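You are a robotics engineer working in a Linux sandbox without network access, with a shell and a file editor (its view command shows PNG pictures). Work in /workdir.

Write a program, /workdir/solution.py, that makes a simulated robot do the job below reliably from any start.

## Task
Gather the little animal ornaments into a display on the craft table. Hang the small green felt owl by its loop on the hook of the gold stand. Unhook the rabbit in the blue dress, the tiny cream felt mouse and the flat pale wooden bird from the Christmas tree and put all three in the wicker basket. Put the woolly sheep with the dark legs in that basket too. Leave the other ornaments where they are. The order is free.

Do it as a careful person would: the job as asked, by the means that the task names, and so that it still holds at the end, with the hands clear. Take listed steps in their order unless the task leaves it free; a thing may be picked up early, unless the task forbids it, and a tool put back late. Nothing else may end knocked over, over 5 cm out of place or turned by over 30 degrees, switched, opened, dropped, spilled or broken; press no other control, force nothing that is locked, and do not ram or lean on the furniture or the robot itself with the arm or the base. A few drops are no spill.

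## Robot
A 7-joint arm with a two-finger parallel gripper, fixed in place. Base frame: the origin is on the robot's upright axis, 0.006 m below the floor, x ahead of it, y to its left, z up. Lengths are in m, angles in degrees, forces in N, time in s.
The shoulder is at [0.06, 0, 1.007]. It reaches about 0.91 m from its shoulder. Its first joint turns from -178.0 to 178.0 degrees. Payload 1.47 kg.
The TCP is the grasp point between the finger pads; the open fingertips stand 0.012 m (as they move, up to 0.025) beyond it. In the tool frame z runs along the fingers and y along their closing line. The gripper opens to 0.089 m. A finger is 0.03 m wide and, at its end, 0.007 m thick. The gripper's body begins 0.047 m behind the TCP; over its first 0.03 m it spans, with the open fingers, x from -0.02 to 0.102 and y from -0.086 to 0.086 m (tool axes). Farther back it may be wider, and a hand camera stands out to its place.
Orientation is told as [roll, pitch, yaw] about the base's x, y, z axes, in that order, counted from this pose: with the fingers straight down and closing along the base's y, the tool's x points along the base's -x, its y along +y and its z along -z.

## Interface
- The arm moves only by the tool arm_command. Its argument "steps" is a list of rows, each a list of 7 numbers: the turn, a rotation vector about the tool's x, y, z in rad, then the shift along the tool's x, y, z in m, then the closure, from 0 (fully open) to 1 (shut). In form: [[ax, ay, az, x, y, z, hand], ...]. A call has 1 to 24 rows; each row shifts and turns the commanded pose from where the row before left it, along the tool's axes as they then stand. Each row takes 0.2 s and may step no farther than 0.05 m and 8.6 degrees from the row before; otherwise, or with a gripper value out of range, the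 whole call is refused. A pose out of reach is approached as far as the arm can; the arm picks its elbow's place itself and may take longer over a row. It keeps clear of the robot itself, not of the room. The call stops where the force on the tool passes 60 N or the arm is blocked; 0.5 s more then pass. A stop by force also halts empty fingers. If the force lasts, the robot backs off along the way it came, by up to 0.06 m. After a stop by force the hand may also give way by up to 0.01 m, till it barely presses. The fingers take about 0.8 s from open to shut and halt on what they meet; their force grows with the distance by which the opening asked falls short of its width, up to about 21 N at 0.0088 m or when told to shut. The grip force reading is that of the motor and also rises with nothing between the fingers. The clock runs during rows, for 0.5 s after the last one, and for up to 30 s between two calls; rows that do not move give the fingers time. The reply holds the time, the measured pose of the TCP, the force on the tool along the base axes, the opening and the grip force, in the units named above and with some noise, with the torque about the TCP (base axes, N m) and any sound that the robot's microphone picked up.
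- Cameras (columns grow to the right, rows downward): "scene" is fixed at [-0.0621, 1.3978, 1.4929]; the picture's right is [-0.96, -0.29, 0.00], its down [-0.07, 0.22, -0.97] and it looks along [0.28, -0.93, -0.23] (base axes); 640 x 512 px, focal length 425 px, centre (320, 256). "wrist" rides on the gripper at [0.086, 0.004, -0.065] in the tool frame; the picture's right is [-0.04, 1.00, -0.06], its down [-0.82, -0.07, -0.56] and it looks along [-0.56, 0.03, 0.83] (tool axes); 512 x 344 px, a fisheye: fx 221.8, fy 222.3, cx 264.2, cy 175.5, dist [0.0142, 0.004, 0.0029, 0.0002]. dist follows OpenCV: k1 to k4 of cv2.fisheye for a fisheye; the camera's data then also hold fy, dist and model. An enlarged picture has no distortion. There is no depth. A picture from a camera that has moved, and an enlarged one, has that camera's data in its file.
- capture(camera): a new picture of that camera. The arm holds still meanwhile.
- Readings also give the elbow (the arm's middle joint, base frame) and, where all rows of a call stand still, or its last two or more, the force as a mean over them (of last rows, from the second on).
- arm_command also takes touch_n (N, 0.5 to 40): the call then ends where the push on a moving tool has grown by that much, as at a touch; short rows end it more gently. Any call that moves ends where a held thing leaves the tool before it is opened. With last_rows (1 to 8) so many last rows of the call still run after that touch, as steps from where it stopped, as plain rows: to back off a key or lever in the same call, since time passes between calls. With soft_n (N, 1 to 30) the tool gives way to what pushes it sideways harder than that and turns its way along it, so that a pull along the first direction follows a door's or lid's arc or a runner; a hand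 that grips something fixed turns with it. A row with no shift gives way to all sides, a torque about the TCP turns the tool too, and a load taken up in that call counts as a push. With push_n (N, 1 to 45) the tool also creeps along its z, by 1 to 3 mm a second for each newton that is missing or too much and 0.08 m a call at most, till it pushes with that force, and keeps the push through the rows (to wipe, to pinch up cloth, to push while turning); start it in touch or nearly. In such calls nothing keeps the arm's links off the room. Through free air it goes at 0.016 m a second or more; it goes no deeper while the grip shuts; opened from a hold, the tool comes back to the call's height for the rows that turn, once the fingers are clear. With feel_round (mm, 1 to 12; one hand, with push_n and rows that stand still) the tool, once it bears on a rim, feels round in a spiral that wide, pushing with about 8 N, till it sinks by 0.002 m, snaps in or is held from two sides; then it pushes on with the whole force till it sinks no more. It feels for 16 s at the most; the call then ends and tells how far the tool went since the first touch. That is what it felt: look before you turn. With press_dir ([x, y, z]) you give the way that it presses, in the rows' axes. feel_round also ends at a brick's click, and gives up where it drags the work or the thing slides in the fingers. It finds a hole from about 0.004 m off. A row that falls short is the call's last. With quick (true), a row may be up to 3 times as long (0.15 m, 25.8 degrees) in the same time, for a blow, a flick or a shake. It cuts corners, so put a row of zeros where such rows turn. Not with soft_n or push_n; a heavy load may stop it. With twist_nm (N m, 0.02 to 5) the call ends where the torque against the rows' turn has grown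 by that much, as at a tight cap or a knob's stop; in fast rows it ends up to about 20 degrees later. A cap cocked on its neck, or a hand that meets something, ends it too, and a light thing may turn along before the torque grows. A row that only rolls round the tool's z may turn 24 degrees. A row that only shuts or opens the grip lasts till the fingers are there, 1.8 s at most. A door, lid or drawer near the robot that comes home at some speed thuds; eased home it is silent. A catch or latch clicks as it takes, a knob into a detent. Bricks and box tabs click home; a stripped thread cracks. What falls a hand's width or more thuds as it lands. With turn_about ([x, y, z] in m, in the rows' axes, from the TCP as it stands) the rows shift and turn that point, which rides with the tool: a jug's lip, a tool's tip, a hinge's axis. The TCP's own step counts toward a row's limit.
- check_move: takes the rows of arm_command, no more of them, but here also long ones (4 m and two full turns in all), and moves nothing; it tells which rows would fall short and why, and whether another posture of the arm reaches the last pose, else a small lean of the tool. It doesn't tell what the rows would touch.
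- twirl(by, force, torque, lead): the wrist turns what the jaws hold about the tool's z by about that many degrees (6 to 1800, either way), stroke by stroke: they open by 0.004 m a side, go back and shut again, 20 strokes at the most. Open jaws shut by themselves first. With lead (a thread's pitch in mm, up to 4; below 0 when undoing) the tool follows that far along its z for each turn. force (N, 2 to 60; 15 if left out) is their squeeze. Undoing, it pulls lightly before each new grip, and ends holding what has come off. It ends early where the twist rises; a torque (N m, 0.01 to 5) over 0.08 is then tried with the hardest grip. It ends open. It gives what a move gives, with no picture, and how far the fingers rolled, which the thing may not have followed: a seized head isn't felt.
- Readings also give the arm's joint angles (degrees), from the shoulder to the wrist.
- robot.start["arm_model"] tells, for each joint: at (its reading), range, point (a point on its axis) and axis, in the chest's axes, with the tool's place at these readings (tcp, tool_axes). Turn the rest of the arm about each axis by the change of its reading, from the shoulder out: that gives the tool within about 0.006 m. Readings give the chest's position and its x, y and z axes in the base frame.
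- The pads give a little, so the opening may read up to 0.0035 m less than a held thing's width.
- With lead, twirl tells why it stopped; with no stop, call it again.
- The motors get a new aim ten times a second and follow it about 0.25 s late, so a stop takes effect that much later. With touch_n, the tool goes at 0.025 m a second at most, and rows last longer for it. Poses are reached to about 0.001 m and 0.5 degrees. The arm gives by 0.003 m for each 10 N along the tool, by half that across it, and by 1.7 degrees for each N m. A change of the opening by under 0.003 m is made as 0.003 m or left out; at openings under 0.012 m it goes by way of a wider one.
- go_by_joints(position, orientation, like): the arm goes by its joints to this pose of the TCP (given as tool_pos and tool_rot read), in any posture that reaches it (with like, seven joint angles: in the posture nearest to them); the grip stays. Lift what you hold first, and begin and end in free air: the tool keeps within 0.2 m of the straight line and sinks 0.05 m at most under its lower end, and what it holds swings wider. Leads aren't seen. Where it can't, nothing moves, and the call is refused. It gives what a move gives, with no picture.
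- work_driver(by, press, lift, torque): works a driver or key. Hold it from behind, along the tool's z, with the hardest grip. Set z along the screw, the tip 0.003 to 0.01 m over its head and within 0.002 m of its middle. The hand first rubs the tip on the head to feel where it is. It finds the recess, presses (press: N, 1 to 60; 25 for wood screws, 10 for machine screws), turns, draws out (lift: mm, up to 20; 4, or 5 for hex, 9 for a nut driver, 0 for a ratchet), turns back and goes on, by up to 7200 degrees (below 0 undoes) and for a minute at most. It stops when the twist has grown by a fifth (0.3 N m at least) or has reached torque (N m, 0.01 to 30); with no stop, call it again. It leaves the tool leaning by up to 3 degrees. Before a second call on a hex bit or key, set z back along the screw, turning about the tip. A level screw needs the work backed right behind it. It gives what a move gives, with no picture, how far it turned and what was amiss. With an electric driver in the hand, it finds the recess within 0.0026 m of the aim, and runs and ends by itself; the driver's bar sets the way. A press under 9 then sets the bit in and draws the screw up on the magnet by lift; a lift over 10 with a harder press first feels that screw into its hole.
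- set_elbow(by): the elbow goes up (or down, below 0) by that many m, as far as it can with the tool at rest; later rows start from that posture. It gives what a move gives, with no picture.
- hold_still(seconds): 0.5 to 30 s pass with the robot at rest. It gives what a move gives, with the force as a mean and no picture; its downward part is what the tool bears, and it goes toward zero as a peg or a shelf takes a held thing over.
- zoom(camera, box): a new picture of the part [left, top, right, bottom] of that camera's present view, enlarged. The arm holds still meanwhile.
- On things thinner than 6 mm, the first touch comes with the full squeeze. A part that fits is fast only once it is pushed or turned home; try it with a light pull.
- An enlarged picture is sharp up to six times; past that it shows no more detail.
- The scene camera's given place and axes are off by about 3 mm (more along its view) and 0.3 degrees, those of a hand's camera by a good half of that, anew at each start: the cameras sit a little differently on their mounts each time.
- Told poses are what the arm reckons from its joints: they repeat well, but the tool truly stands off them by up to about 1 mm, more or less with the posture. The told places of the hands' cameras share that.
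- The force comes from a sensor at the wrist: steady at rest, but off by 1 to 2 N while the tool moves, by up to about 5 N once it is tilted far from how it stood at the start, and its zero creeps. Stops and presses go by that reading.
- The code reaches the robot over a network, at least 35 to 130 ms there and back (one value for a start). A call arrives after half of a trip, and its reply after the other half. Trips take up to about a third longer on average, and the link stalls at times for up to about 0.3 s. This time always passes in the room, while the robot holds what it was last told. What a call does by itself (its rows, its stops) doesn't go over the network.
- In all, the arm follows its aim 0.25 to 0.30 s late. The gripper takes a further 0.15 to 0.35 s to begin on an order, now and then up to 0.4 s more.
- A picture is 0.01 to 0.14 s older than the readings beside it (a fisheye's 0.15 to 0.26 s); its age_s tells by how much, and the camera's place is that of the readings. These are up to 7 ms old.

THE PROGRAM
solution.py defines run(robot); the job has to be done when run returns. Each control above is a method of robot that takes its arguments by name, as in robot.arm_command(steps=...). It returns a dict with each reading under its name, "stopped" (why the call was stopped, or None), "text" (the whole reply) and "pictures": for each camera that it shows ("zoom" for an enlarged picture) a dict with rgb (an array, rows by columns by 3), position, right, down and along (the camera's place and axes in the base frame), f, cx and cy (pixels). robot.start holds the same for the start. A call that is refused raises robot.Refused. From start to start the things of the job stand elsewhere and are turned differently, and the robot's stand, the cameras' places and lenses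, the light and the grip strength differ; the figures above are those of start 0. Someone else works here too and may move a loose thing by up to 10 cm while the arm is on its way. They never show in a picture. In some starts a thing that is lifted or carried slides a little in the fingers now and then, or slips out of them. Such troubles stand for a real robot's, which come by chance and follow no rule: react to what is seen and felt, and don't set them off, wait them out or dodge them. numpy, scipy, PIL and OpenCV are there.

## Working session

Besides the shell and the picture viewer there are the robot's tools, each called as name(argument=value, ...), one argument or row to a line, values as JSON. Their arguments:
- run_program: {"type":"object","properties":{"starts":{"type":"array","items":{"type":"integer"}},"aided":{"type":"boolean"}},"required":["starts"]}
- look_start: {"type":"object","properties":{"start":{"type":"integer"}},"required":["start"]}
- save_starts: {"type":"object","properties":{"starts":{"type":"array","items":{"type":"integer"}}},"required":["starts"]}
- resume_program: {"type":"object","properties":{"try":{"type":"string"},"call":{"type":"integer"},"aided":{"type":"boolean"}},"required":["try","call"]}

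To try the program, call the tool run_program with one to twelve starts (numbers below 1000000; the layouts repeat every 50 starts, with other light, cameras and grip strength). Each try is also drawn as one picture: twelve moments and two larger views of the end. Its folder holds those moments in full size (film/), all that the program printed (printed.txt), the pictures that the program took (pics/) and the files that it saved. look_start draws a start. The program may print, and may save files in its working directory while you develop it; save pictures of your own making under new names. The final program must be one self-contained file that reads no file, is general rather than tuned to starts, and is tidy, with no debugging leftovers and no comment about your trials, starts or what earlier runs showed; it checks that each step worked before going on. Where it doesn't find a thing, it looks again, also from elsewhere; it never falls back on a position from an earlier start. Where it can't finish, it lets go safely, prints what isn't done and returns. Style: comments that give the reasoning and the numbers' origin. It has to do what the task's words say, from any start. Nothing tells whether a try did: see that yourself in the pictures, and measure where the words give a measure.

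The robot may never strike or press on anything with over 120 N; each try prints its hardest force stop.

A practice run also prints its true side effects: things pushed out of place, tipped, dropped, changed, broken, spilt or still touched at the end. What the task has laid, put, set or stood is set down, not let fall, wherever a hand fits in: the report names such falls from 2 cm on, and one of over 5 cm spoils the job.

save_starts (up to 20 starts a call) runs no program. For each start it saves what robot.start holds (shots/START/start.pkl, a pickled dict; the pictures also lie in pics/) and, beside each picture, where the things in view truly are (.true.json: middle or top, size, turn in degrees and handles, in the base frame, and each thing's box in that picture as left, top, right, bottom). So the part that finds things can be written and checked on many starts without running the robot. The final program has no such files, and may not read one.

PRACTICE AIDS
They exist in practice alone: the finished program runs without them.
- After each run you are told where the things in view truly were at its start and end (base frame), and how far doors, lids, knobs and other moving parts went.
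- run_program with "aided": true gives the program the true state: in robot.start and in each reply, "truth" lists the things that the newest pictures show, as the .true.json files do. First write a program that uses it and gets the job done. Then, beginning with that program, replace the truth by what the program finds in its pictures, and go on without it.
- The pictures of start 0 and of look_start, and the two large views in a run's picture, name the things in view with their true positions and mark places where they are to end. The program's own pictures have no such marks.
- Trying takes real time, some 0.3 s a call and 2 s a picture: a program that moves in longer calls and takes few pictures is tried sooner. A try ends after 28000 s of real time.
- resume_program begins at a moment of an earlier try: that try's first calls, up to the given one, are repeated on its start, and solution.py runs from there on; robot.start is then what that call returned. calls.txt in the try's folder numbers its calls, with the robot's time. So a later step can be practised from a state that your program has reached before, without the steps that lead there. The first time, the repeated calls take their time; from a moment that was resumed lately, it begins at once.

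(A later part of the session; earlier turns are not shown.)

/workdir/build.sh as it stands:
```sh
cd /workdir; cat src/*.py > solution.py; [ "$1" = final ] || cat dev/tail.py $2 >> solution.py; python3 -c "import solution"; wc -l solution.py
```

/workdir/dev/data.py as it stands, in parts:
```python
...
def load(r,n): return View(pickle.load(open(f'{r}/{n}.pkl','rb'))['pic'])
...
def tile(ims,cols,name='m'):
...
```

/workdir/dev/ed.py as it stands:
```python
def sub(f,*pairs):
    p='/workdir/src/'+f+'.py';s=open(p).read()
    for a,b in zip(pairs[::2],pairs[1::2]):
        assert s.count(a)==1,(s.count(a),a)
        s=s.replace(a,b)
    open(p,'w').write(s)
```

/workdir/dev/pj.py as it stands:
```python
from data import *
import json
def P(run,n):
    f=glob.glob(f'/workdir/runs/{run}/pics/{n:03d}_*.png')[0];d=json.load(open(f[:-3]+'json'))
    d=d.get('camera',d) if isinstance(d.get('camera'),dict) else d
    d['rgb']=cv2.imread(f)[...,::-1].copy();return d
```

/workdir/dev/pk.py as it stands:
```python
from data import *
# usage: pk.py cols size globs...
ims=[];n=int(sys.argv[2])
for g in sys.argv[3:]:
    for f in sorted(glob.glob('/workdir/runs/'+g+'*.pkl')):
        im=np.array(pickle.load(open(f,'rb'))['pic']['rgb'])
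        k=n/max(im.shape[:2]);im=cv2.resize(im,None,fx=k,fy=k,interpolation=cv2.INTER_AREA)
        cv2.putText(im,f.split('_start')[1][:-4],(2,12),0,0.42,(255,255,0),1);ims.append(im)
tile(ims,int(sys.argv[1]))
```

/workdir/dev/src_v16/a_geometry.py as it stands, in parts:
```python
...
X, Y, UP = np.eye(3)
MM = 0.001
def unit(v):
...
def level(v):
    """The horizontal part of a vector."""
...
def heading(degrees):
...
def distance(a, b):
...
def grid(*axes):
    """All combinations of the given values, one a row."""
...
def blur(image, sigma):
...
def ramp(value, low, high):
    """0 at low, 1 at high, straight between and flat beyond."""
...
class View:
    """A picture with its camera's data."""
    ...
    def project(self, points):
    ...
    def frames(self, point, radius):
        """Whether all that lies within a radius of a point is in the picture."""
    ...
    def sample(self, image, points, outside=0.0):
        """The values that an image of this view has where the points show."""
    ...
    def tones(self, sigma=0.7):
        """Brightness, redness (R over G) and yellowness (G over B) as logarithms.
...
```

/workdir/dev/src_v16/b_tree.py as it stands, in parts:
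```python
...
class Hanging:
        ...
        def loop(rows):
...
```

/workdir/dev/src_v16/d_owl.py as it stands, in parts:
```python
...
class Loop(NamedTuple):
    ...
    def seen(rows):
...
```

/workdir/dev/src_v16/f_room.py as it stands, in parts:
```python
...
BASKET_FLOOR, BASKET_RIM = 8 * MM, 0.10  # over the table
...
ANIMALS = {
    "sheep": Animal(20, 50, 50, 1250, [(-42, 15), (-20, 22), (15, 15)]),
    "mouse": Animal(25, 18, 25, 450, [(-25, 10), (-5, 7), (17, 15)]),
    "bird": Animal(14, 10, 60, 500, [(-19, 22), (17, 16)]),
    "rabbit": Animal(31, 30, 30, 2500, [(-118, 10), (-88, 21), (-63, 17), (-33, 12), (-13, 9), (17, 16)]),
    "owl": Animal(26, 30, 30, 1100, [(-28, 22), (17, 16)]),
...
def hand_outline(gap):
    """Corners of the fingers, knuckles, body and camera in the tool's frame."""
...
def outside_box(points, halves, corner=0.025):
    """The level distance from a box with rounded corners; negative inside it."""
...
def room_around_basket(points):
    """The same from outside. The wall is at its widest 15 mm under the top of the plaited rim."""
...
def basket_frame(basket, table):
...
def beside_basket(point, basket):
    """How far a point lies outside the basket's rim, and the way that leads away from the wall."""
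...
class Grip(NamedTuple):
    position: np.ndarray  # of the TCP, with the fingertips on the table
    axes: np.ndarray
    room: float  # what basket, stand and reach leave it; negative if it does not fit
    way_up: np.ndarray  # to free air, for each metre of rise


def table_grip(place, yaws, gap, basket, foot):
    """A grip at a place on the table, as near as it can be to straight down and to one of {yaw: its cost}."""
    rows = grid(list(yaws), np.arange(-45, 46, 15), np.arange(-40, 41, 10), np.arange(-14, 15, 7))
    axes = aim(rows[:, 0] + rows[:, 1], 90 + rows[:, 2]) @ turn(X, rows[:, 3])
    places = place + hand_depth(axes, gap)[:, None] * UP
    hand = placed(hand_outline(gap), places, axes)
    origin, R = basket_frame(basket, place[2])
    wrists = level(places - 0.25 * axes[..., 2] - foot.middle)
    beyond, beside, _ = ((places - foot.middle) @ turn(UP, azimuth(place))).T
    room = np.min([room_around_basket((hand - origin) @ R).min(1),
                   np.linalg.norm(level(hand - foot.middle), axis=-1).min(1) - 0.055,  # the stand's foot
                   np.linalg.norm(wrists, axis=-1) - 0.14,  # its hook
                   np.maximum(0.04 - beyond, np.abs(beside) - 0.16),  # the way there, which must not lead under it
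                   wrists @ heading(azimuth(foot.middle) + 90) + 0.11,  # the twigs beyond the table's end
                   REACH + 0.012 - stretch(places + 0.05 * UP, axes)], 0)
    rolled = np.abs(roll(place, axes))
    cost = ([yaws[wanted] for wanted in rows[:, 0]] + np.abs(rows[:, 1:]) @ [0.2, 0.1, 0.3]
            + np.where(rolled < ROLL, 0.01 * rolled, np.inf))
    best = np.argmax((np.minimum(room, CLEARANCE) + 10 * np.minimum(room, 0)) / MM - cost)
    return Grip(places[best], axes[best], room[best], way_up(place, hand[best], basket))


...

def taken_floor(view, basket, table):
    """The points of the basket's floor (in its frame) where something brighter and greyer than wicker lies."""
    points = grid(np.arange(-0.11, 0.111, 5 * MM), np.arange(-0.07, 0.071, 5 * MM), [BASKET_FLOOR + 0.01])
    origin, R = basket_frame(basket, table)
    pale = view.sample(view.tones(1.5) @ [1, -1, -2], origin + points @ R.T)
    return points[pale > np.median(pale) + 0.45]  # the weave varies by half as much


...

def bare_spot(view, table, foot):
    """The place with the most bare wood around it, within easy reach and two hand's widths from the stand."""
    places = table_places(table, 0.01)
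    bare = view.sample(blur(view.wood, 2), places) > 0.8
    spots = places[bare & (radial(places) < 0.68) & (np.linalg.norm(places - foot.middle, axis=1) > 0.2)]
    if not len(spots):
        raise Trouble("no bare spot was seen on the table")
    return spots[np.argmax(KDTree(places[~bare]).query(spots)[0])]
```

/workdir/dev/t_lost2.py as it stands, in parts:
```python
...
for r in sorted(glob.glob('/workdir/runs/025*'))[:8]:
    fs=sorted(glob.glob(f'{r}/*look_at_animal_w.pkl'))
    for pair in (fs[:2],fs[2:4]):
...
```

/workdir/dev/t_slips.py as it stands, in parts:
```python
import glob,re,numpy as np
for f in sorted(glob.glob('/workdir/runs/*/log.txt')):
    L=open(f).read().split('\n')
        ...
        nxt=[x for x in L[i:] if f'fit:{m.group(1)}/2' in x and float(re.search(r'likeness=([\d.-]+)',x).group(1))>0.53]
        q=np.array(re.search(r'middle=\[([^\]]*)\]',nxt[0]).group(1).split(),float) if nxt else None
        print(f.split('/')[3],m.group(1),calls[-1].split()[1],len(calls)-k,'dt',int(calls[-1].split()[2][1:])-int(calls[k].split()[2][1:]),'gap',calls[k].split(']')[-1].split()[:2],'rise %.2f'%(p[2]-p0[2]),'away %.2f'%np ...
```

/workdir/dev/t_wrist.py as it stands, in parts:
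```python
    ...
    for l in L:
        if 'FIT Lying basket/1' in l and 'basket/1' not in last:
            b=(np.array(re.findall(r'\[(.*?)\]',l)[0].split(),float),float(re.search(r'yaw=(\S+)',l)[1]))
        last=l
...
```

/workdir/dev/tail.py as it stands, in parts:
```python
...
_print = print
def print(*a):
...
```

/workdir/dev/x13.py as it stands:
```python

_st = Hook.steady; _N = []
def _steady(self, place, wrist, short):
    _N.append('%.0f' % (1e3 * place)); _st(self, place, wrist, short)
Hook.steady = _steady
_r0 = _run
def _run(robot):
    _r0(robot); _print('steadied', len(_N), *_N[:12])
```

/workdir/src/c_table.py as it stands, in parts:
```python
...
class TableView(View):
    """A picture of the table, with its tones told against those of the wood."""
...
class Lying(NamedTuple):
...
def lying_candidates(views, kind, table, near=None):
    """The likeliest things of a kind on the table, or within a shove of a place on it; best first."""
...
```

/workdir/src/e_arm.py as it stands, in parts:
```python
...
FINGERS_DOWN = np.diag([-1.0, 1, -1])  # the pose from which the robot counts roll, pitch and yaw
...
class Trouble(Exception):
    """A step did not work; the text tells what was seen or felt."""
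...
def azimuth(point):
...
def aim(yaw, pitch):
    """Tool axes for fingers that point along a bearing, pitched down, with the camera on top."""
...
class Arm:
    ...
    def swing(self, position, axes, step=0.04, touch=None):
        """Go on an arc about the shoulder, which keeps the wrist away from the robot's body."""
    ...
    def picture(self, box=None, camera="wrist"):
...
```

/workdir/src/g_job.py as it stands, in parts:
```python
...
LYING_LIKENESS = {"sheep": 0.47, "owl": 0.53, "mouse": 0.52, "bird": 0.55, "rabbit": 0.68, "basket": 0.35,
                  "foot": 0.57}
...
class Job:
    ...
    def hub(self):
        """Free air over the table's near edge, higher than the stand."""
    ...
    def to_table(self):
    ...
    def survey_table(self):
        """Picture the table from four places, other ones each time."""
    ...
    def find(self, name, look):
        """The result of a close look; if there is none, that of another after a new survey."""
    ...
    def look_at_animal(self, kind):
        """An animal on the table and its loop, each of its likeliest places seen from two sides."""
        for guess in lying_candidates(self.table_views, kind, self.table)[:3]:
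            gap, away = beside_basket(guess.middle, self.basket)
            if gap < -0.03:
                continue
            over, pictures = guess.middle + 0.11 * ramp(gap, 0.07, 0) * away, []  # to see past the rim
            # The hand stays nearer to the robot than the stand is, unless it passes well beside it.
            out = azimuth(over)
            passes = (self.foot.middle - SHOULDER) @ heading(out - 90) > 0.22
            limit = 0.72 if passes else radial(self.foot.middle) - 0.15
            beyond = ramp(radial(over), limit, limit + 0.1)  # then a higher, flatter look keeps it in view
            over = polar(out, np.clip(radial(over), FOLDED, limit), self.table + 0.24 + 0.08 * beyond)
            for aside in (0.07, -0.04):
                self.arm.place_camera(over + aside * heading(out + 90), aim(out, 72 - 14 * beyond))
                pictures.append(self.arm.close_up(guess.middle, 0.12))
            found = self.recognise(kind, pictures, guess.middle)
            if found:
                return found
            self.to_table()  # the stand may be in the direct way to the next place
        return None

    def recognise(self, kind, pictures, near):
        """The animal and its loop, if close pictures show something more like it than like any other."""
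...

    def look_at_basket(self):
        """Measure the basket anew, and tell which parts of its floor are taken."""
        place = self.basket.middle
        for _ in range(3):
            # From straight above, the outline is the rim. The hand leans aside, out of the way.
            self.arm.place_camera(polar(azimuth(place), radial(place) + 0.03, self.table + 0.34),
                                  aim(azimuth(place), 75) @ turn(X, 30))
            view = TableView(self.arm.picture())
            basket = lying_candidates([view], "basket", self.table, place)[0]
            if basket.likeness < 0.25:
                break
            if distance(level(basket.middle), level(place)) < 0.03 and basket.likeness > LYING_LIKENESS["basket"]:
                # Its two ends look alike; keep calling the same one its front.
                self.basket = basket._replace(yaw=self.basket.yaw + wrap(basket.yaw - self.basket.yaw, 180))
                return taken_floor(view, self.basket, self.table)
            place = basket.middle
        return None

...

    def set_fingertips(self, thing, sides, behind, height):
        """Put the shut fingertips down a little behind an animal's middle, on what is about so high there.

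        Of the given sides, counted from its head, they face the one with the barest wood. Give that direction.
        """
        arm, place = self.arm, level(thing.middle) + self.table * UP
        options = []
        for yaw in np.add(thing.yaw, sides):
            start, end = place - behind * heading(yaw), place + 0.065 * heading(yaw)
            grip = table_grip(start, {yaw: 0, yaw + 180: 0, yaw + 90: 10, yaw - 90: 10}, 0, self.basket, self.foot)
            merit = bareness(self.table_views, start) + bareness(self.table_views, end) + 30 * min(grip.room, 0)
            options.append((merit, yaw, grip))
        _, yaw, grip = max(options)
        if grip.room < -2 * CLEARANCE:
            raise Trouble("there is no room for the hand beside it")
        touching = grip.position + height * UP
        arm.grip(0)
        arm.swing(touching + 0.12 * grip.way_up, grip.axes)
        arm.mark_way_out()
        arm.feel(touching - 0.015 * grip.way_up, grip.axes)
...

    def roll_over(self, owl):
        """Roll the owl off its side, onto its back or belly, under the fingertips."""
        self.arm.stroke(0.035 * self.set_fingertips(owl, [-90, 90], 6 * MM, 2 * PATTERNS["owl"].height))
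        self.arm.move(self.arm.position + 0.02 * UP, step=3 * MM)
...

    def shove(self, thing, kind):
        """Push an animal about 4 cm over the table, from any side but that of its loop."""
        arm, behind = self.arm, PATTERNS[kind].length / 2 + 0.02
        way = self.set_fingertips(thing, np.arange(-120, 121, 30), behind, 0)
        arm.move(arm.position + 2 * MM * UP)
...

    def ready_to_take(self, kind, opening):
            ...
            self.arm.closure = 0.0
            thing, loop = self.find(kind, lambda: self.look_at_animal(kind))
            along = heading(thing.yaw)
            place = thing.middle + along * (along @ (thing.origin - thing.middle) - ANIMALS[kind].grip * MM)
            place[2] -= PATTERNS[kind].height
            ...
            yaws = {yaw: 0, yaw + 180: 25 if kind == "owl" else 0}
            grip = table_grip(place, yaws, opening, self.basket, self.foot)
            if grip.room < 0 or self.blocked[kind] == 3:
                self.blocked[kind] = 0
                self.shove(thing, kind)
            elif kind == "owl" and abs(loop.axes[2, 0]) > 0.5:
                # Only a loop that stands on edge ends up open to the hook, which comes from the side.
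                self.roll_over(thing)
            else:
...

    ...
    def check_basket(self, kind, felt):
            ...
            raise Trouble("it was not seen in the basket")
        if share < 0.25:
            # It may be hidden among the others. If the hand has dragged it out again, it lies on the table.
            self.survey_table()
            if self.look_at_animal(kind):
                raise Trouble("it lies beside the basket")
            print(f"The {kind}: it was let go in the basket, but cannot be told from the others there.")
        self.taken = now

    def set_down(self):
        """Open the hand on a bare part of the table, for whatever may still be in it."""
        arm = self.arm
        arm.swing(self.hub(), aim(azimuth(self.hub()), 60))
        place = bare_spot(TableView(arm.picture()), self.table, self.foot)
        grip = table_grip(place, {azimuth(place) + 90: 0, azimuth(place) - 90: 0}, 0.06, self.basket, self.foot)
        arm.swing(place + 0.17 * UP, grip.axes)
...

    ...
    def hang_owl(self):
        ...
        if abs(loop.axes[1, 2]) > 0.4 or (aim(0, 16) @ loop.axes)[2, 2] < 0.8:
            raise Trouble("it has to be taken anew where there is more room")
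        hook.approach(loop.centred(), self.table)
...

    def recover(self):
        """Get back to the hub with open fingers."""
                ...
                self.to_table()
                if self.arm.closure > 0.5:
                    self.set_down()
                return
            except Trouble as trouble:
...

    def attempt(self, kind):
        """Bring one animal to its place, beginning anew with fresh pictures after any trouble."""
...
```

View /workdir/pics/m.png

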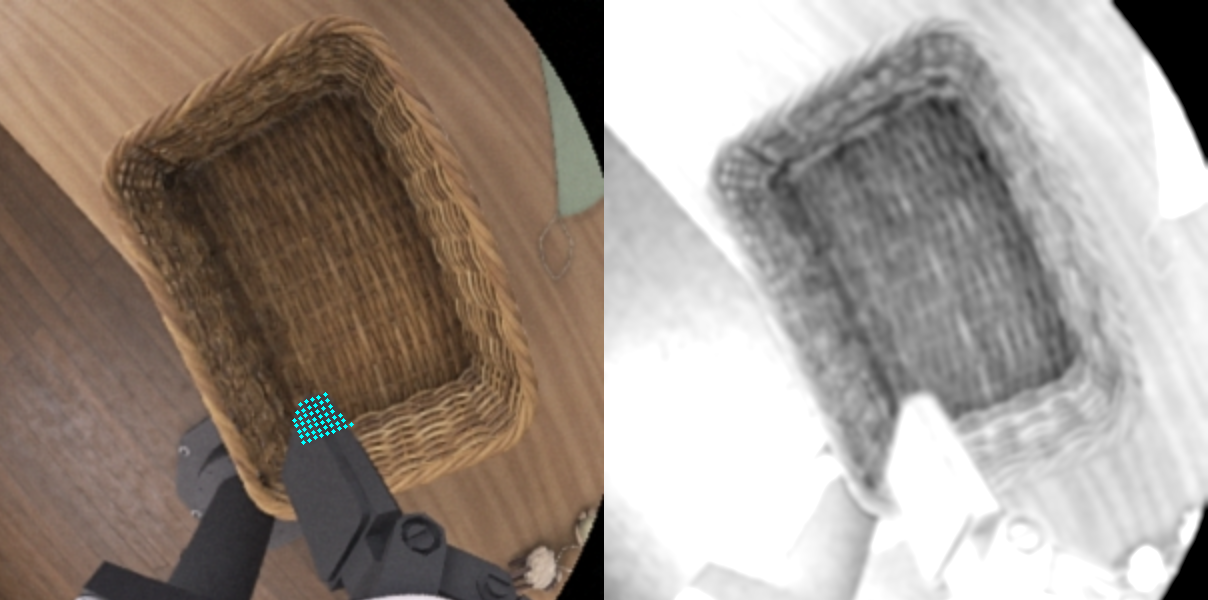

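```bash
cd /workdir; grep -B14 -A3 "PRINT On the way back" runs/128_start414/log.txt | grep -v "FIT L" | cut -c1-200;  grep "fit:owl/2\|lying_loop\|PRINT\|ease_grip\|roll_over\|shove" runs/128_start414/log.txt | cut -c1-170; echo; grep "fit:owl/2\|fit:sheep/2\|PRINT\|ease_grip\|roll_over\|shove" runs/128_start1027/log.txt | cut -c1-170; cd dev; python3 pk.py 6 250 '128_start1027/*_look_at_animal*'
```

```text
122 pick_up:1460 t226 [0.555 0.064 0.826] [  -1   27    3  103   12   66 -148] [ 0.  -0.5  0. ] 0.0576 0.0
123 pick_up:1462 t229 [0.555 0.062 0.778] [  -1   32    4  104   12   60 -149] [-0.1 -0.4  0.5] 0.058 0.1 stopped in row 12: TOUCH; the commanded pose now lies on the row's line, as far along as the t
124 pick_up:1468 t230 [0.555 0.062 0.782] [  -1   32    4  104   12   60 -149] [ 0.2 -0.4 -0.2] 0.0576 0.1
125 take:830 t232 [0.555 0.063 0.783] [  -1   32    4  104   12   61 -149] [-0.9 -0.3  2.5] 0.0248 20.2
126 take:831 t233 [0.555 0.062 0.783] [  -1   31    4  105   12   60 -149] [0.8 1.6 2.7] 0.0172 25.6
127 ease_grip:841 t234 [0.555 0.062 0.783] [  -1   31    4  105   12   60 -150] [ 0.2 -0.4  0. ] 0.0208 10.0
128 pick_up:1473 t236 [0.555 0.065 0.826] [  -1   28    4  103   12   66 -147] [ 0.  -0.2 -0.1] 0.0208 9.3
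129 pick_up:1473 t238 [0.555 0.062 0.896] [  -2   22    4   99   12   75 -146] [ 0.2 -0.2  0. ] 0.0208 8.7
PRINT The owl: it has to be taken anew where there is more room.
130 to_table:1265 t240 [0.509 0.091 1.058] [  4   9   0  90  12  97 -74] [ 0.  -0.3 -0.4] 0.0208 9.1
131 to_table:1265 t243 [0.465 0.114 1.221] [ 10  -3   6  78   0 105   0] [ 0.  -0.2  0. ] 0.0208 9.6
132 untwist:874 t244 [0.464 0.114 1.22 ] [ 10  -4   6  78   0 105   0] [ 0.1 -0.3  0.1] 0.0208 8.7
133 set_down:1527 t245 [0.464 0.113 1.22 ] [ 15 -31   1 115   1  65   0] [-0.1 -0.5 -0.3] 0.0208 8.9
135 set_down:1530 t248 [0.54  0.052 0.989] [ 23  -2 -18 117   5  60 -74] [ 0.2 -0.4 -0.1] 0.0172 0.1 heard: thud, thud stopped in row 9: the held thing left the tool; the commanded pose is now the mea
PRINT On the way back: it slipped from the fingers.
136 to_table:1265 t250 [0.465 0.114 1.22 ] [ 24  -4  -7  78   0 105   1] [ 0.3 -0.1 -0.4] 0.0172 0.1
137 untwist:874 t251 [0.465 0.114 1.22 ] [ 24  -4  -7  78   0 105   0] [ 0.  -0.2  0. ] 0.0172 0.0
138 set_down:1527 t253 [0.464 0.113 1.22 ] [ 23 -31  -5 115  -4  65   3] [-0.3 -0.2 -0.3] 0.0172 0.1
   FIT Lying fit:owl/2 likeness=0.67 middle=[ 0.457 -0.     0.765] yaw=178.16 origin=[0.432 0.001 0.765]
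   FIT Loop lying_loop knot=[ 0.452 -0.016  0.773] seen=[0.728 0.707]
   FIT Loop lying_loop knot=[0.448 0.015 0.767] seen=[0.178 0.239]
32 ease_grip:841 t61 [0.455 0.003 0.781] [-12   7  12 145  -3  29  91] [0.1 1.5 2.1] 0.0335 12.2
   FIT Lying fit:owl/2 likeness=0.76 middle=[0.569 0.032 0.766] yaw=266.25 origin=[0.568 0.007 0.766]
   FIT Loop lying_loop knot=[0.568 0.007 0.764] seen=[0.513 0.585]
   FIT Loop lying_loop knot=[0.571 0.058 0.757] seen=[0.244 0.05 ]
67 ease_grip:841 t121 [0.569 0.034 0.779] [-34  31  40 118 -30  42 118] [ 0.2 -0.1  0.5] 0.0204 9.8
PRINT The owl: it slipped from the fingers.
   FIT Lying fit:owl/2 likeness=0.69 middle=[0.546 0.037 0.765] yaw=163.25 origin=[0.522 0.044 0.765]
   FIT Loop lying_loop knot=[0.522 0.042 0.761] seen=[0.395 0.359]
   FIT Loop lying_loop knot=[0.57  0.041 0.771] seen=[0.179 0.128]
113 roll_over:1414 t207 [0.555 0.066 0.817] [ -4  18  12 121  -6  42 -61] [-0.2 -0.1 -0.1] 0.0 22.0
114 roll_over:1415 t210 [0.544 0.03  0.928] [ -8   5  12 118  -1  57 -68] [ 0.  -0.1 -0.3] 0.0 22.0
   FIT Lying fit:owl/2 likeness=0.74 middle=[0.554 0.063 0.766] yaw=173.69 origin=[0.529 0.065 0.766]
   FIT Loop lying_loop knot=[0.53  0.067 0.765] seen=[0.588 0.346]
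   FIT Loop lying_loop knot=[0.577 0.059 0.764] seen=[0.096 0.098]
127 ease_grip:841 t234 [0.555 0.062 0.783] [  -1   31    4  105   12   60 -150] [ 0.2 -0.4  0. ] 0.0208 10.0
PRINT The owl: it has to be taken anew where there is more room.
PRINT On the way back: it slipped from the fingers.
   FIT Lying fit:owl/2 likeness=0.74 middle=[0.557 0.011 0.765] yaw=183.97 origin=[0.532 0.009 0.765]
   FIT Loop lying_loop knot=[0.532 0.009 0.764] seen=[0.527 0.4  ]
   FIT Loop lying_loop knot=[0.58  0.015 0.77 ] seen=[0.118 0.161]
178 ease_grip:841 t319 [0.557 0.009 0.781] [ -7  22   8 122  -5  36 151] [-0.2 -0.1  0.4] 0.0208 8.8
PRINT The owl: it has to be taken anew where there is more room.
   FIT Lying fit:owl/2 likeness=0.76 middle=[0.578 0.006 0.766] yaw=88.01 origin=[0.579 0.031 0.766]
   FIT Loop lying_loop knot=[0.582 0.031 0.766] seen=[0.541 0.399]
   FIT Loop lying_loop knot=[ 0.578 -0.017  0.763] seen=[0.125 0.118]
223 ease_grip:841 t394 [0.579 0.005 0.779] [ -4  25   4 117  -3  38 -86] [ 0.   0.1 -0.1] 0.0204 8.7

   FIT Lying fit:sheep/2 likeness=0.75 middle=[0.344 0.383 0.781] yaw=321.77 origin=[0.358 0.369 0.781]
   FIT Lying fit:owl/2 likeness=0.69 middle=[0.348 0.384 0.779] yaw=221.26 origin=[0.329 0.368 0.779]
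32 ease_grip:841 t59 [0.344 0.383 0.796] [ 79  18 -25 127  13  37 -98] [0.2 0.  0.9] 0.034 11.5
PRINT The sheep: it slipped from the fingers.
   FIT Lying fit:owl/2 likeness=0.76 middle=[0.391 0.495 0.781] yaw=318.08 origin=[0.41  0.479 0.781]
PRINT The owl: the fingers did not meet the table where it was seen.
   FIT Lying fit:owl/2 likeness=0.76 middle=[0.392 0.496 0.78 ] yaw=316.93 origin=[0.411 0.478 0.78 ]
PRINT The owl: the fingers did not meet the table where it was seen.
   FIT Lying fit:owl/2 likeness=0.77 middle=[0.392 0.496 0.784] yaw=317.28 origin=[0.411 0.478 0.784]
127 ease_grip:841 t214 [0.391 0.497 0.797] [ 64  36  -9  95   8  49 134] [-0.1 -0.1  0.4] 0.02 9.7
PRINT The owl: it has to be taken anew where there is more room.
   FIT Lying fit:owl/2 likeness=0.77 middle=[0.299 0.631 0.784] yaw=341.42 origin=[0.323 0.623 0.784]
172 ease_grip:841 t292 [0.298 0.63  0.795] [68 52  2 68 -2 60 89] [-0.1 -0.1  0.4] 0.02 9.0
```

View /workdir/pics/m.png

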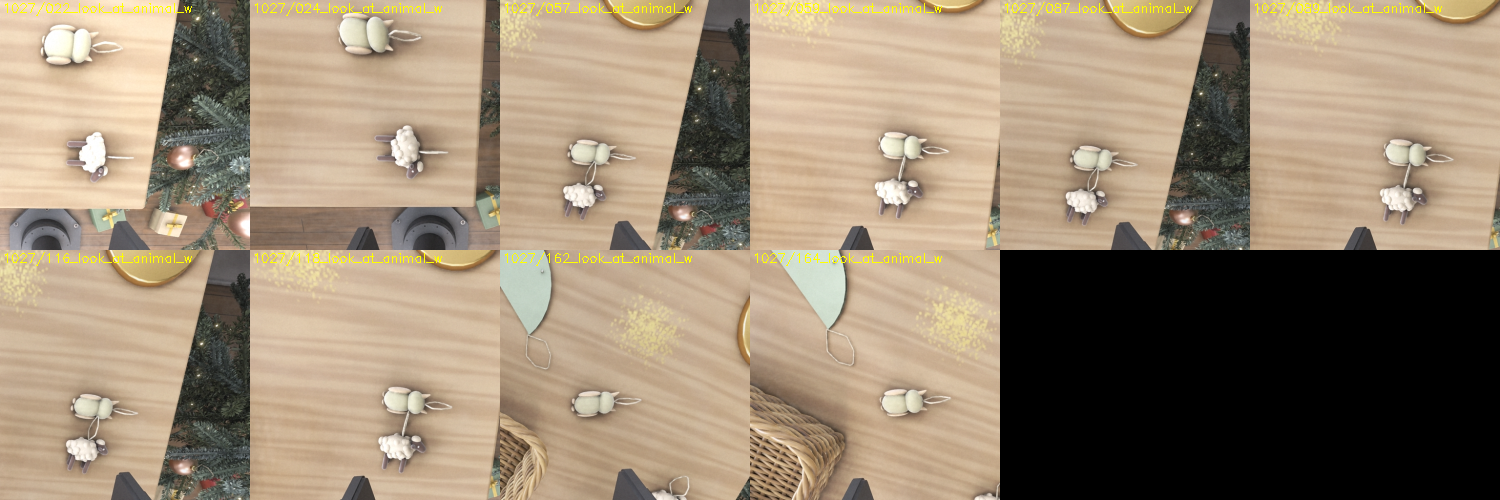

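```bash
cd /workdir/dev; python3 - <<'E'
from ed import *
sub('f_room','''def table_grip(place, yaws, gap, basket, foot):
    """A grip at a place on the table, as near as it can be to straight down and to one of {yaw: its cost}."""
''','''def footprint(kind, thing):
    """Points on and inside the outline of a lying animal and its loop."""
    disc = np.vstack([size * heading(np.arange(0.0, 360, 30)) for size in (0.5, 1)])
    return np.vstack([thing.origin + MM * (along * heading(thing.yaw) + radius * disc)
                      for along, radius in ANIMALS[kind].balls])


def table_grip(place, yaws, gap, basket, foot, others=()):
    """A grip at a place on the table, as near as it can be to straight down and to one of {yaw: its cost}.

    None of the `others`, points on other animals, may come under the fingers or between them.
    """
''','''    room = np.min([room_around_basket((hand - origin) @ R).min(1),
''','''    others = (np.reshape(others, (-1, 3)) - places[:, None]) @ axes
    room = np.min([room_around_basket((hand - origin) @ R).min(1),
                   outside_box(others, np.abs(hand_outline(gap)[0, :2]), corner=0).min(1, initial=np.inf),
''','''# what basket, stand and reach leave it;''','''# what the things around and the arm's reach leave it;''',
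'''def taken_floor(view, basket, table):
    """The points of the basket's floor (in its frame) where something brighter and greyer than wicker lies."""
    points = grid(np.arange(-0.11, 0.111, 5 * MM), np.arange(-0.07, 0.071, 5 * MM), [BASKET_FLOOR + 0.01])
    origin, R = basket_frame(basket, table)
    pale = view.sample(view.tones(1.5) @ [1, -1, -2], origin + points @ R.T)
    return points[pale > np.median(pale) + 0.45]  # the weave varies by half as much
''','''def taken_floor(view, arm, basket, table):
    """The points of the basket's floor (in its frame) where something brighter and greyer than wicker lies."""
    points = grid(np.arange(-0.11, 0.111, 5 * MM), np.arange(-0.07, 0.071, 5 * MM), [BASKET_FLOOR + 0.01])
    origin, R = basket_frame(basket, table)
    places = origin + points @ R.T
    pale = view.sample(view.tones(1.5) @ [1, -1, -2], places)
    # A finger, which is grey too, may cover a corner. Half its width spans 0.16 rad from the camera.
    fingers = grid([0], [-arm.gap / 2 - 4 * MM, arm.gap / 2 + 4 * MM], np.arange(-0.03, 0.011, 0.01))
    off_finger, _ = KDTree(unit(arm.position + fingers @ arm.axes.T - view.eye)).query(unit(places - view.eye))
    return points[(off_finger > 0.16) & (pale > np.median(pale) + 0.45)]  # the weave varies by half of that
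''',
'''def bare_spot(view, table, foot):''','''def bare_spot(views, table, foot):''',
'''    bare = view.sample(blur(view.wood, 2), places) > 0.8
''','''    bare = np.max([view.sample(blur(view.wood, 2), places) for view in views], 0) > 0.8
''')
sub('g_job','''return taken_floor(view, self.basket, self.table)''','''return taken_floor(view, self.arm, self.basket, self.table)''',
'''        """An animal on the table and its loop, each of its likeliest places seen from two sides."""
''','''        """See an animal's likeliest places on the table from two sides. Give it, its loop and the pictures."""
''','''            if found:
                return found
            self.to_table()''','''            if found:
                return *found, pictures
            self.to_table()''',
'''    def look_at_basket(self):''','''    def neighbours(self, kind, thing, pictures):
        """Points on the other animals that lie near one, their loops included."""
        found = {other: self.recognise(other, pictures, thing.middle) for other in self.lying - {kind}}
        return [point for other, seen in found.items() if seen for point in footprint(other, seen[0])]

    def look_at_basket(self):''',
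'''def set_fingertips(self, thing, sides, behind, height):''','''def set_fingertips(self, thing, others, sides, behind, height):''',
'''            grip = table_grip(start, {yaw: 0, yaw + 180: 0, yaw + 90: 10, yaw - 90: 10}, 0, self.basket, self.foot)
''','''            yaws = {yaw: 0, yaw + 180: 0, yaw + 90: 10, yaw - 90: 10}
            grip = table_grip(start, yaws, 0, self.basket, self.foot, others)
''',
'''    def roll_over(self, owl):''','''    def roll_over(self, owl, others):''','''self.set_fingertips(owl, [-90, 90]''','''self.set_fingertips(owl, others, [-90, 90]''',
'''    def shove(self, thing, kind):''','''    def shove(self, kind, thing, others):''','''self.set_fingertips(thing, np.arange''','''self.set_fingertips(thing, others, np.arange''',
'''            thing, loop = self.find(kind, lambda: self.look_at_animal(kind))
            along = heading(thing.yaw)
''','''            thing, loop, pictures = self.find(kind, lambda: self.look_at_animal(kind))
            along, others = heading(thing.yaw), self.neighbours(kind, thing, pictures)
''','''table_grip(place, yaws, opening, self.basket, self.foot)''','''table_grip(place, yaws, opening, self.basket, self.foot, others)''',
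'''self.shove(thing, kind)''','''self.shove(kind, thing, others)''','''self.roll_over(thing)''','''self.roll_over(thing, others)''',
'''    def set_down(self):
        """Open the hand on a bare part of the table, for whatever may still be in it."""
        arm = self.arm
        arm.swing(self.hub(), aim(azimuth(self.hub()), 60))
        place = bare_spot(TableView(arm.picture()), self.table, self.foot)
''','''    def set_down(self, views):
        """Open the hand where the views show the table bare, for whatever may still be in it."""
        arm, place = self.arm, bare_spot(views, self.table, self.foot)
''','''            raise Trouble("it has to be taken anew''','''            self.set_down(self.table_views)
            raise Trouble("it has to be taken anew''',
'''                if self.arm.closure > 0.5:
                    self.set_down()
''','''                if self.arm.closure > 0.5:  # no animal is held with the fingers open wider
                    self.arm.swing(self.hub(), aim(azimuth(self.hub()), 60))
                    self.set_down([TableView(self.arm.picture())])
''',
'''        if share < 0.25:
            # It may be hidden among the others. If the hand has dragged it out again, it lies on the table.
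            self.survey_table()
            if self.look_at_animal(kind):
                raise Trouble("it lies beside the basket")
            print(''','''        if not felt or share < 0.25:
            # If it fell short of the basket, or the hand has dragged it out again, it lies on the table.
            self.survey_table()
            if self.look_at_animal(kind):
                raise Trouble("it lies beside the basket")
        if share < 0.25:
            print(''')
E
cat > t_nb.py <<'E'
from pj import *
from types import SimpleNamespace as NS
np.set_printoptions(precision=3)
def case(name,pics,near,table,basket,byaw,foot,ims):
    j=Job.__new__(Job);j.lying={'sheep','owl'};j.table=table
    j.basket=Lying(1,np.array([*basket,table+.088]),byaw,None);j.foot=Lying(1,np.array([*foot,table]),0,None)
    r=j.recognise('sheep',pics,np.array([*near,table]))
    if not r: print(name,'no sheep');return
    thing=r[0];o=j.neighbours('sheep',thing,pics);ow=j.recognise('owl',pics,thing.middle)
    place=level(thing.middle)+table*UP
    g=table_grip(place,{thing.yaw:0,thing.yaw+180:0},0.078,j.basket,j.foot,o)
    print(name,round(thing.likeness,2),ow and round(ow[0].likeness,2),len(o),'room %.3f'%g.room,[round(c.likeness,2) for c in lying_candidates([TableView(p) for p in pics],'owl',table,thing.middle)])
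    v=View(pics[0]);im=v.rgb.copy()
    for u in v.project(np.reshape(o,(-1,3))): cv2.circle(im,np.int32(u),2,(255,0,0),-1)
    cv2.polylines(im,[np.int32(v.project(g.position+hand_outline(0.078)[[0,1,3,2]]@g.axes.T))],True,(0,0,255),2)
    ims.append(cv2.resize(im,(400,400)))
ims=[]
def centre(p,table):
    v=View(p);return (v.eye+v.axes[:,2]*(table+.015-v.eye[2])/v.axes[2,2])[:2]
for ns in ((80,82),(177,179)):
    pics=[P('121_start1031',n) for n in ns];case(ns,pics,centre(pics[0],0.76),0.76,(0.45,0.4),90,(0.71,-0.05),ims)
for ns in (('022','024'),('057','059')):
    pics=[pickle.load(open(glob.glob(f'/workdir/runs/128_start1027/{n}_*')[0],'rb'))['pic'] for n in ns]
    case(ns,pics,centre(pics[0],0.769),0.769,(0.076,0.669),124,(0.557,0.629),ims)
tile(ims,4)
for n in ('020','048'):
    d=pickle.load(open(glob.glob(f'/workdir/runs/128_start1027/{n}_*')[0],'rb'));v=TableView(d['pic'])
    b=lying_candidates([v],'basket',0.769,np.array([0.078,0.671,0.857]))[0]
    arm=NS(gap=d['gap'],position=np.array(d['p']),axes=Rotation.from_euler('xyz',d['rot'],degrees=True).as_matrix()@FINGERS_DOWN)
    print(len(taken_floor(v,arm,b,0.769)))
E
python3 t_nb.py
```

```text
(80, 82) 0.7 0.67 48 room 0.001 [0.66, 0.51, 0.29]
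(177, 179) 0.73 0.75 48 room 0.009 [0.75, 0.67, 0.32]
('022', '024') 0.75 None 0 room 0.125 [0.71, 0.68, 0.34]
('057', '059') 0.75 0.76 48 room 0.025 [0.75, 0.67, 0.29]
1
0
```

View /workdir/pics/m.png

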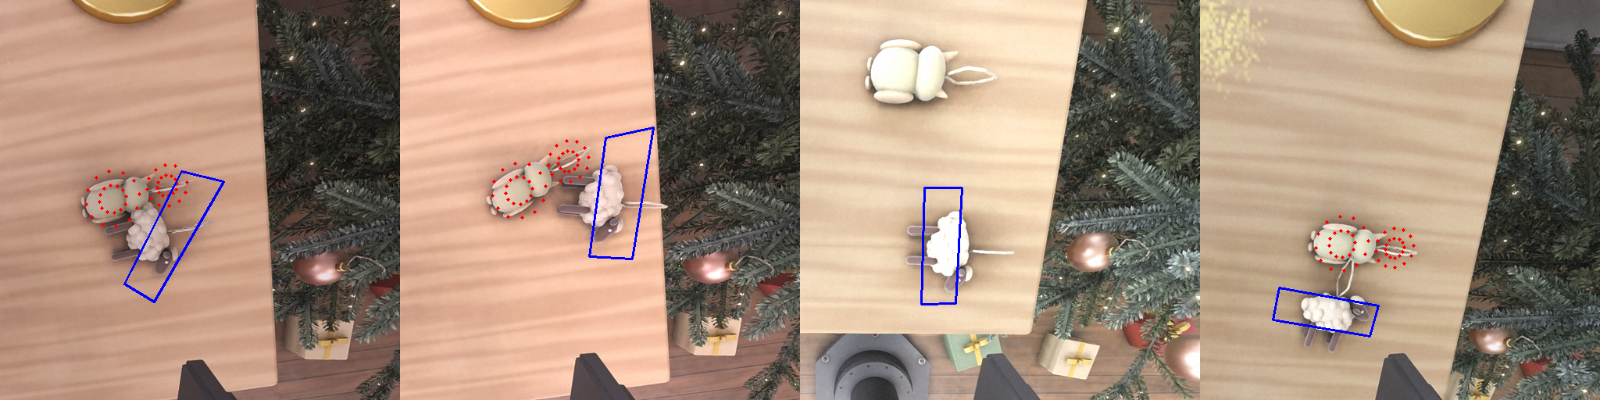

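```bash
cd /workdir/dev; python3 - <<'E'
from pj import *
a=P('121_start1031',179)['rgb'];b=P('121_start1031',181)['rgb'];c=P('121_start1031',192)['rgb']
def crop(i,f): h,w=i.shape[:2];return cv2.resize(i[int(h*(.5-f)):int(h*(.5+f)),int(w/2-h*f):int(w/2+h*f)],(520,520),interpolation=cv2.INTER_CUBIC)
tile([crop(a,.3),crop(b,.5),crop(c,.4)],3)
E
```

```text
(no output)
```

View /workdir/pics/m.png

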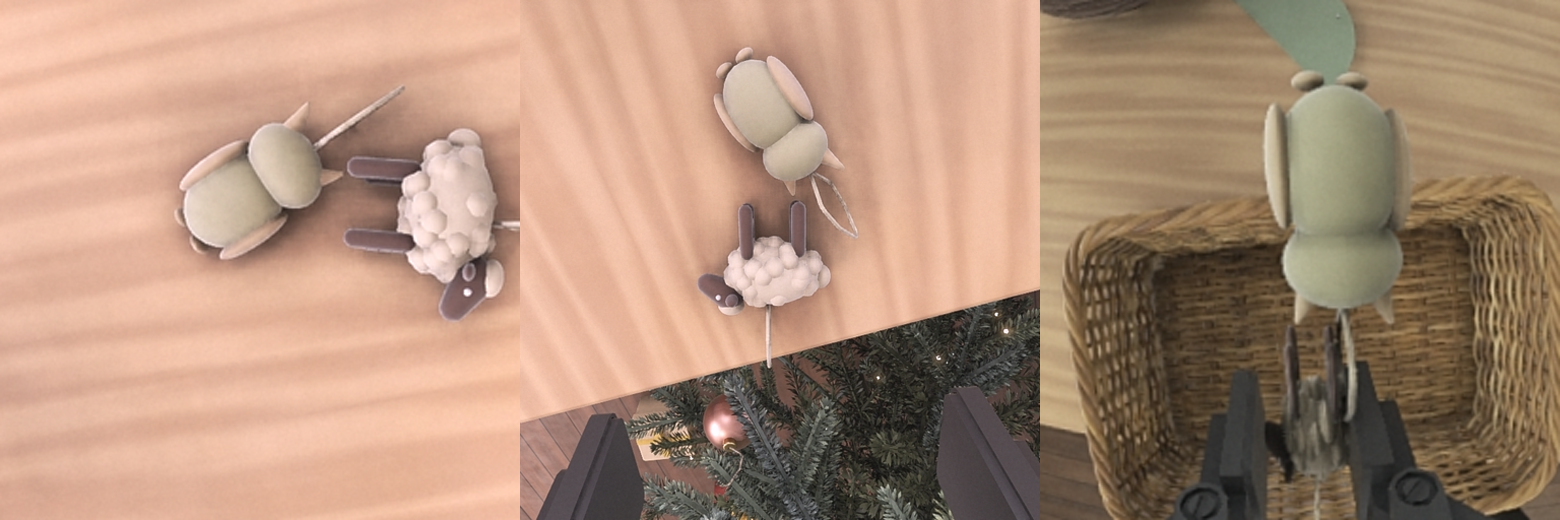

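```bash
cd /workdir/dev; grep -c "def neighbours" ../src/g_job.py; python3 - <<'E'
from ed import *
sub('f_room','''    """Points on and inside the outline of a lying animal and its loop."""''','''    """Points that cover a lying animal and its loop, with 5 mm to spare for the errors of its fit."""''','''radius * disc)''','''(radius + 5) * disc)''')
E
grep -n "go_by_joints" ../runs/121_start1031/calls.txt | head -12 | tr '\n' ';'; echo;  grep "go_by_joints" ../runs/121_start1035/calls.txt | head -24 | tr '\n' ';'
cat > x16.py <<'E'

def _run(robot):
    job = Job(robot); left = job.arm.position[1] > 0.25
    job.table_end = azimuth(np.array([0.56, 0.61, 0] if left else [0.71, -0.05, 0])) - 8
    if left: job.lying = {'owl'}
    job.survey_table()
    _print([job.attempt(k) for k in (('owl',) if left else ('sheep', 'owl'))]); job.recover()
E
cd ..; sh build.sh dev dev/x16.py
```

```text
1
6:6 7.5 s go_by_joints;10:10 12.8 s go_by_joints;50:50 97.5 s go_by_joints;52:52 99.8 s go_by_joints;74:74 142.6 s go_by_joints;76:76 144.4 s go_by_joints;98:98 188.0 s go_by_joints;100:100 189.6 s go_by_joints;122:122 232.2 s go_by_joints;124:124 233.8 s go_by_joints;175:175 338.1 s go_by_joints;222:222 410.5 s go_by_joints;
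6 6.7 s go_by_joints;10 12.1 s go_by_joints;49 97.7 s go_by_joints;96 167.9 s go_by_joints;113 225.2 s go_by_joints;147 285.6 s go_by_joints;166 321.7 s go_by_joints;199 378.1 s go_by_joints;238 442.4 s go_by_joints;249 466.6 s go_by_joints;251 468.2 s go_by_joints;267 493.3 s go_by_joints;299 545.8 s go_by_joints;310 569.4 s go_by_joints;312 571.0 s go_by_joints;333 600.6 s go_by_joints;339 609.1 s go_by_joints;345 619.9 s go_by_joints;347 621.6 s go_by_joints;361 651.7 s go_by_joints;367 659.5 s go_by_joints;373 669.3 s go_by_joints;375 670.9 s go_by_joints;377 672.6 s go_by_joints;1803 solution.py
```

resume_program(
  try="121_start1031",
  call=50,
)

```text
start 1031: the program ran to its end; ended at 296 s after 104 calls; force stops 0; side effects: none; picture: runs/129_start1031/film.png
truly, at the start (base frame, m): felt owl ornament middle [0.509, -0.031, 0.768], turned 1.0 degrees; display stand hook top [0.721, -0.008, 1.057], turned 161.0 degrees; wicker basket middle [0.407, 0.356, 0.803], turned 100.0 degrees; felt rabbit ornament middle [0.231, -0.598, 1.585], turned -89.0 degrees; felt mouse ornament middle [0.27, -0.526, 1.513], turned -89.0 degrees; felt sheep ornament middle [0.389, -0.061, 0.767], turned 3.0 degrees
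truly, at the end (base frame, m): felt owl ornament middle [0.726, 0.005, 1.018], turned 98.0 degrees; display stand hook top [0.721, -0.008, 1.057], turned 161.0 degrees; wicker basket middle [0.401, 0.346, 0.803], turned 100.0 degrees; felt rabbit ornament middle [0.231, -0.598, 1.585], turned -89.0 degrees; felt mouse ornament middle [0.27, -0.526, 1.513], turned -89.0 degrees; felt sheep ornament middle [0.431, 0.349, 0.775], turned -46.0 degrees
truly, parts that move: green fold-out ornament cover turns from 0 (shut) to 355 (open) degrees: -0 at the start, -0 to -0 on the way, -0 at the end; brown fold-out ornament cover turns from 0 (shut) to 355 (open) degrees: 354.8 at the start, 354.8 to 354.8 on the way, 354.8 at the end
[True, True]
```

resume_program(
  try="121_start1035",
  call=310,
)

```text
start 1035: the program ran to its end; ended at 743 s after 104 calls; force stops 0; side effects: none; picture: runs/130_start1035/film.png
truly, at the start (base frame, m): felt owl ornament middle [0.427, 0.463, 0.776], turned 47.0 degrees; display stand hook top [0.535, 0.642, 1.065], turned -127.0 degrees; wicker basket middle [0.225, 0.583, 0.81], turned 55.0 degrees; felt rabbit ornament middle [0.626, -0.137, 1.593], turned -45.0 degrees; felt mouse ornament middle [0.603, -0.058, 1.521], turned -45.0 degrees; felt sheep ornament middle [0.357, 0.353, 0.776], turned 54.0 degrees; large lace bow middle [0.477, -0.178, 1.13], turned -45.0 degrees; large ribbon bow middle [0.5, -0.257, 1.242], turned -45.0 degrees; pink paper honeycomb drop middle [0.537, -0.249, 1.067], turned -45.0 degrees; knitted skate ornament middle [0.564, -0.305, 1.328], turned -45.0 degrees; teal paper honeycomb ball middle [0.73, 0.145, 1.306], turned -45.0 degrees
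truly, at the end (base frame, m): felt owl ornament middle [0.525, 0.649, 1.026], turned 174.0 degrees; display stand hook top [0.535, 0.642, 1.065], turned -127.0 degrees; wooden bird ornament middle [0.155, 0.524, 0.779], turned 70.0 degrees; wicker basket middle [0.226, 0.585, 0.81], turned 54.0 degrees; felt rabbit ornament middle [0.231, 0.565, 0.786], turned -41.0 degrees; felt mouse ornament middle [0.23, 0.654, 0.779], turned -138.0 degrees; felt sheep ornament middle [0.187, 0.597, 0.784], turned -119.0 degrees
truly, parts that move: right table drawer slides from 0 (shut) to 320 (open) mm: 0 at the start, 0 to 0 on the way, 0 at the end; green fold-out ornament cover turns from 0 (shut) to 355 (open) degrees: -0 at the start, -0 to -0 on the way, -0 at the end
The owl: it has to be taken anew where there is more room.
[True]
```

```bash
cd /workdir/dev; cat > t_rim.py <<'E'
from data import *
import re,os
ims=[];n=0;t0=time.time()
for r in sorted(glob.glob('/workdir/runs/*'))[::-1]:
    fs=sorted(glob.glob(r+'/*look_at_animal_w.pkl'))
    if len(fs)<5 or r.split('/')[-1]<'082': continue
    call=0;B={}
    prev=''
    for l in open(r+'/log.txt'):
        m=re.match(r'(\d+) ',l)
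        if m: call=int(m.group(1))
        if 'FIT Lying basket/' in l and 'FIT Lying basket/' not in prev:
            B[call]=Lying(1,np.array(re.search(r'middle=\[([^\]]*)',l).group(1).split(),float),float(re.search(r'yaw=(\S+)',l).group(1)),None)
        prev=l
    seen=[]
    for a,b in zip(fs[::2],fs[1::2]):
        k=int(os.path.basename(a)[:3]);ks=[c for c in B if c<k]
        if not ks: continue
        bk=B[max(ks)];table=bk.middle[2]-0.088
        pics=[pickle.load(open(f,'rb'))['pic'] for f in (a,b)];v=View(pics[0])
        c=v.eye+v.axes[:,2]*(table+.015-v.eye[2])/v.axes[2,2]
        if beside_basket(c,bk)[0]>0.1 or any(distance(c,s)<0.02 for s in seen): continue
        seen.append(c);V=[TableView(p) for p in pics];n+=1
        for kind in ('owl','sheep','mouse','bird'):
            for f in lying_candidates(V,kind,table,c):
                g=beside_basket(f.middle,bk)[0];mg=f.likeness-LYING_LIKENESS[kind]
                if g>-0.03 and -0.15*ramp(g,.04,.02)<=mg<0 and all(x.frames(f.middle,0.035) for x in V):
                    s=np.linspace(-.06,.06,150);Q=(grid(s,s,[0])+f.middle).reshape(150,150,3);im=V[0].sample(V[0].rgb,Q).copy()
                    cv2.putText(im,f'{r[-3:]} {kind} {mg:.2f}',(2,12),0,0.42,(0,0,255),1);cv2.putText(im,f'g{1e3*g:.0f}',(2,145),0,0.42,(0,0,255),1);ims.append(im)
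    if time.time()-t0>480: break
print(n,len(ims));tile(ims[:60],10)
E
python3 t_rim.py
```

```text
80 1
```

View /workdir/pics/m.png

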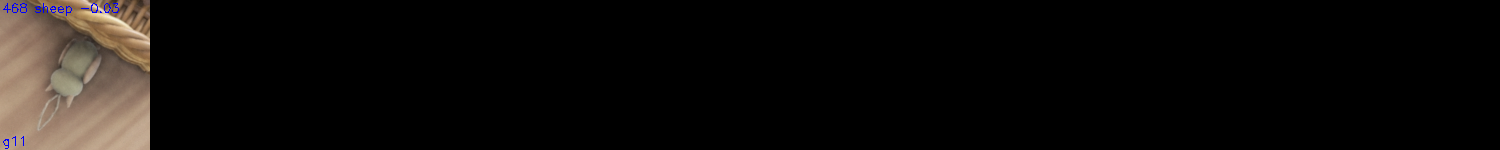

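```bash
cd /workdir; cp -r src dev/src_v17; sh build.sh dev dev/x13.py
```

```text
1804 solution.py
```

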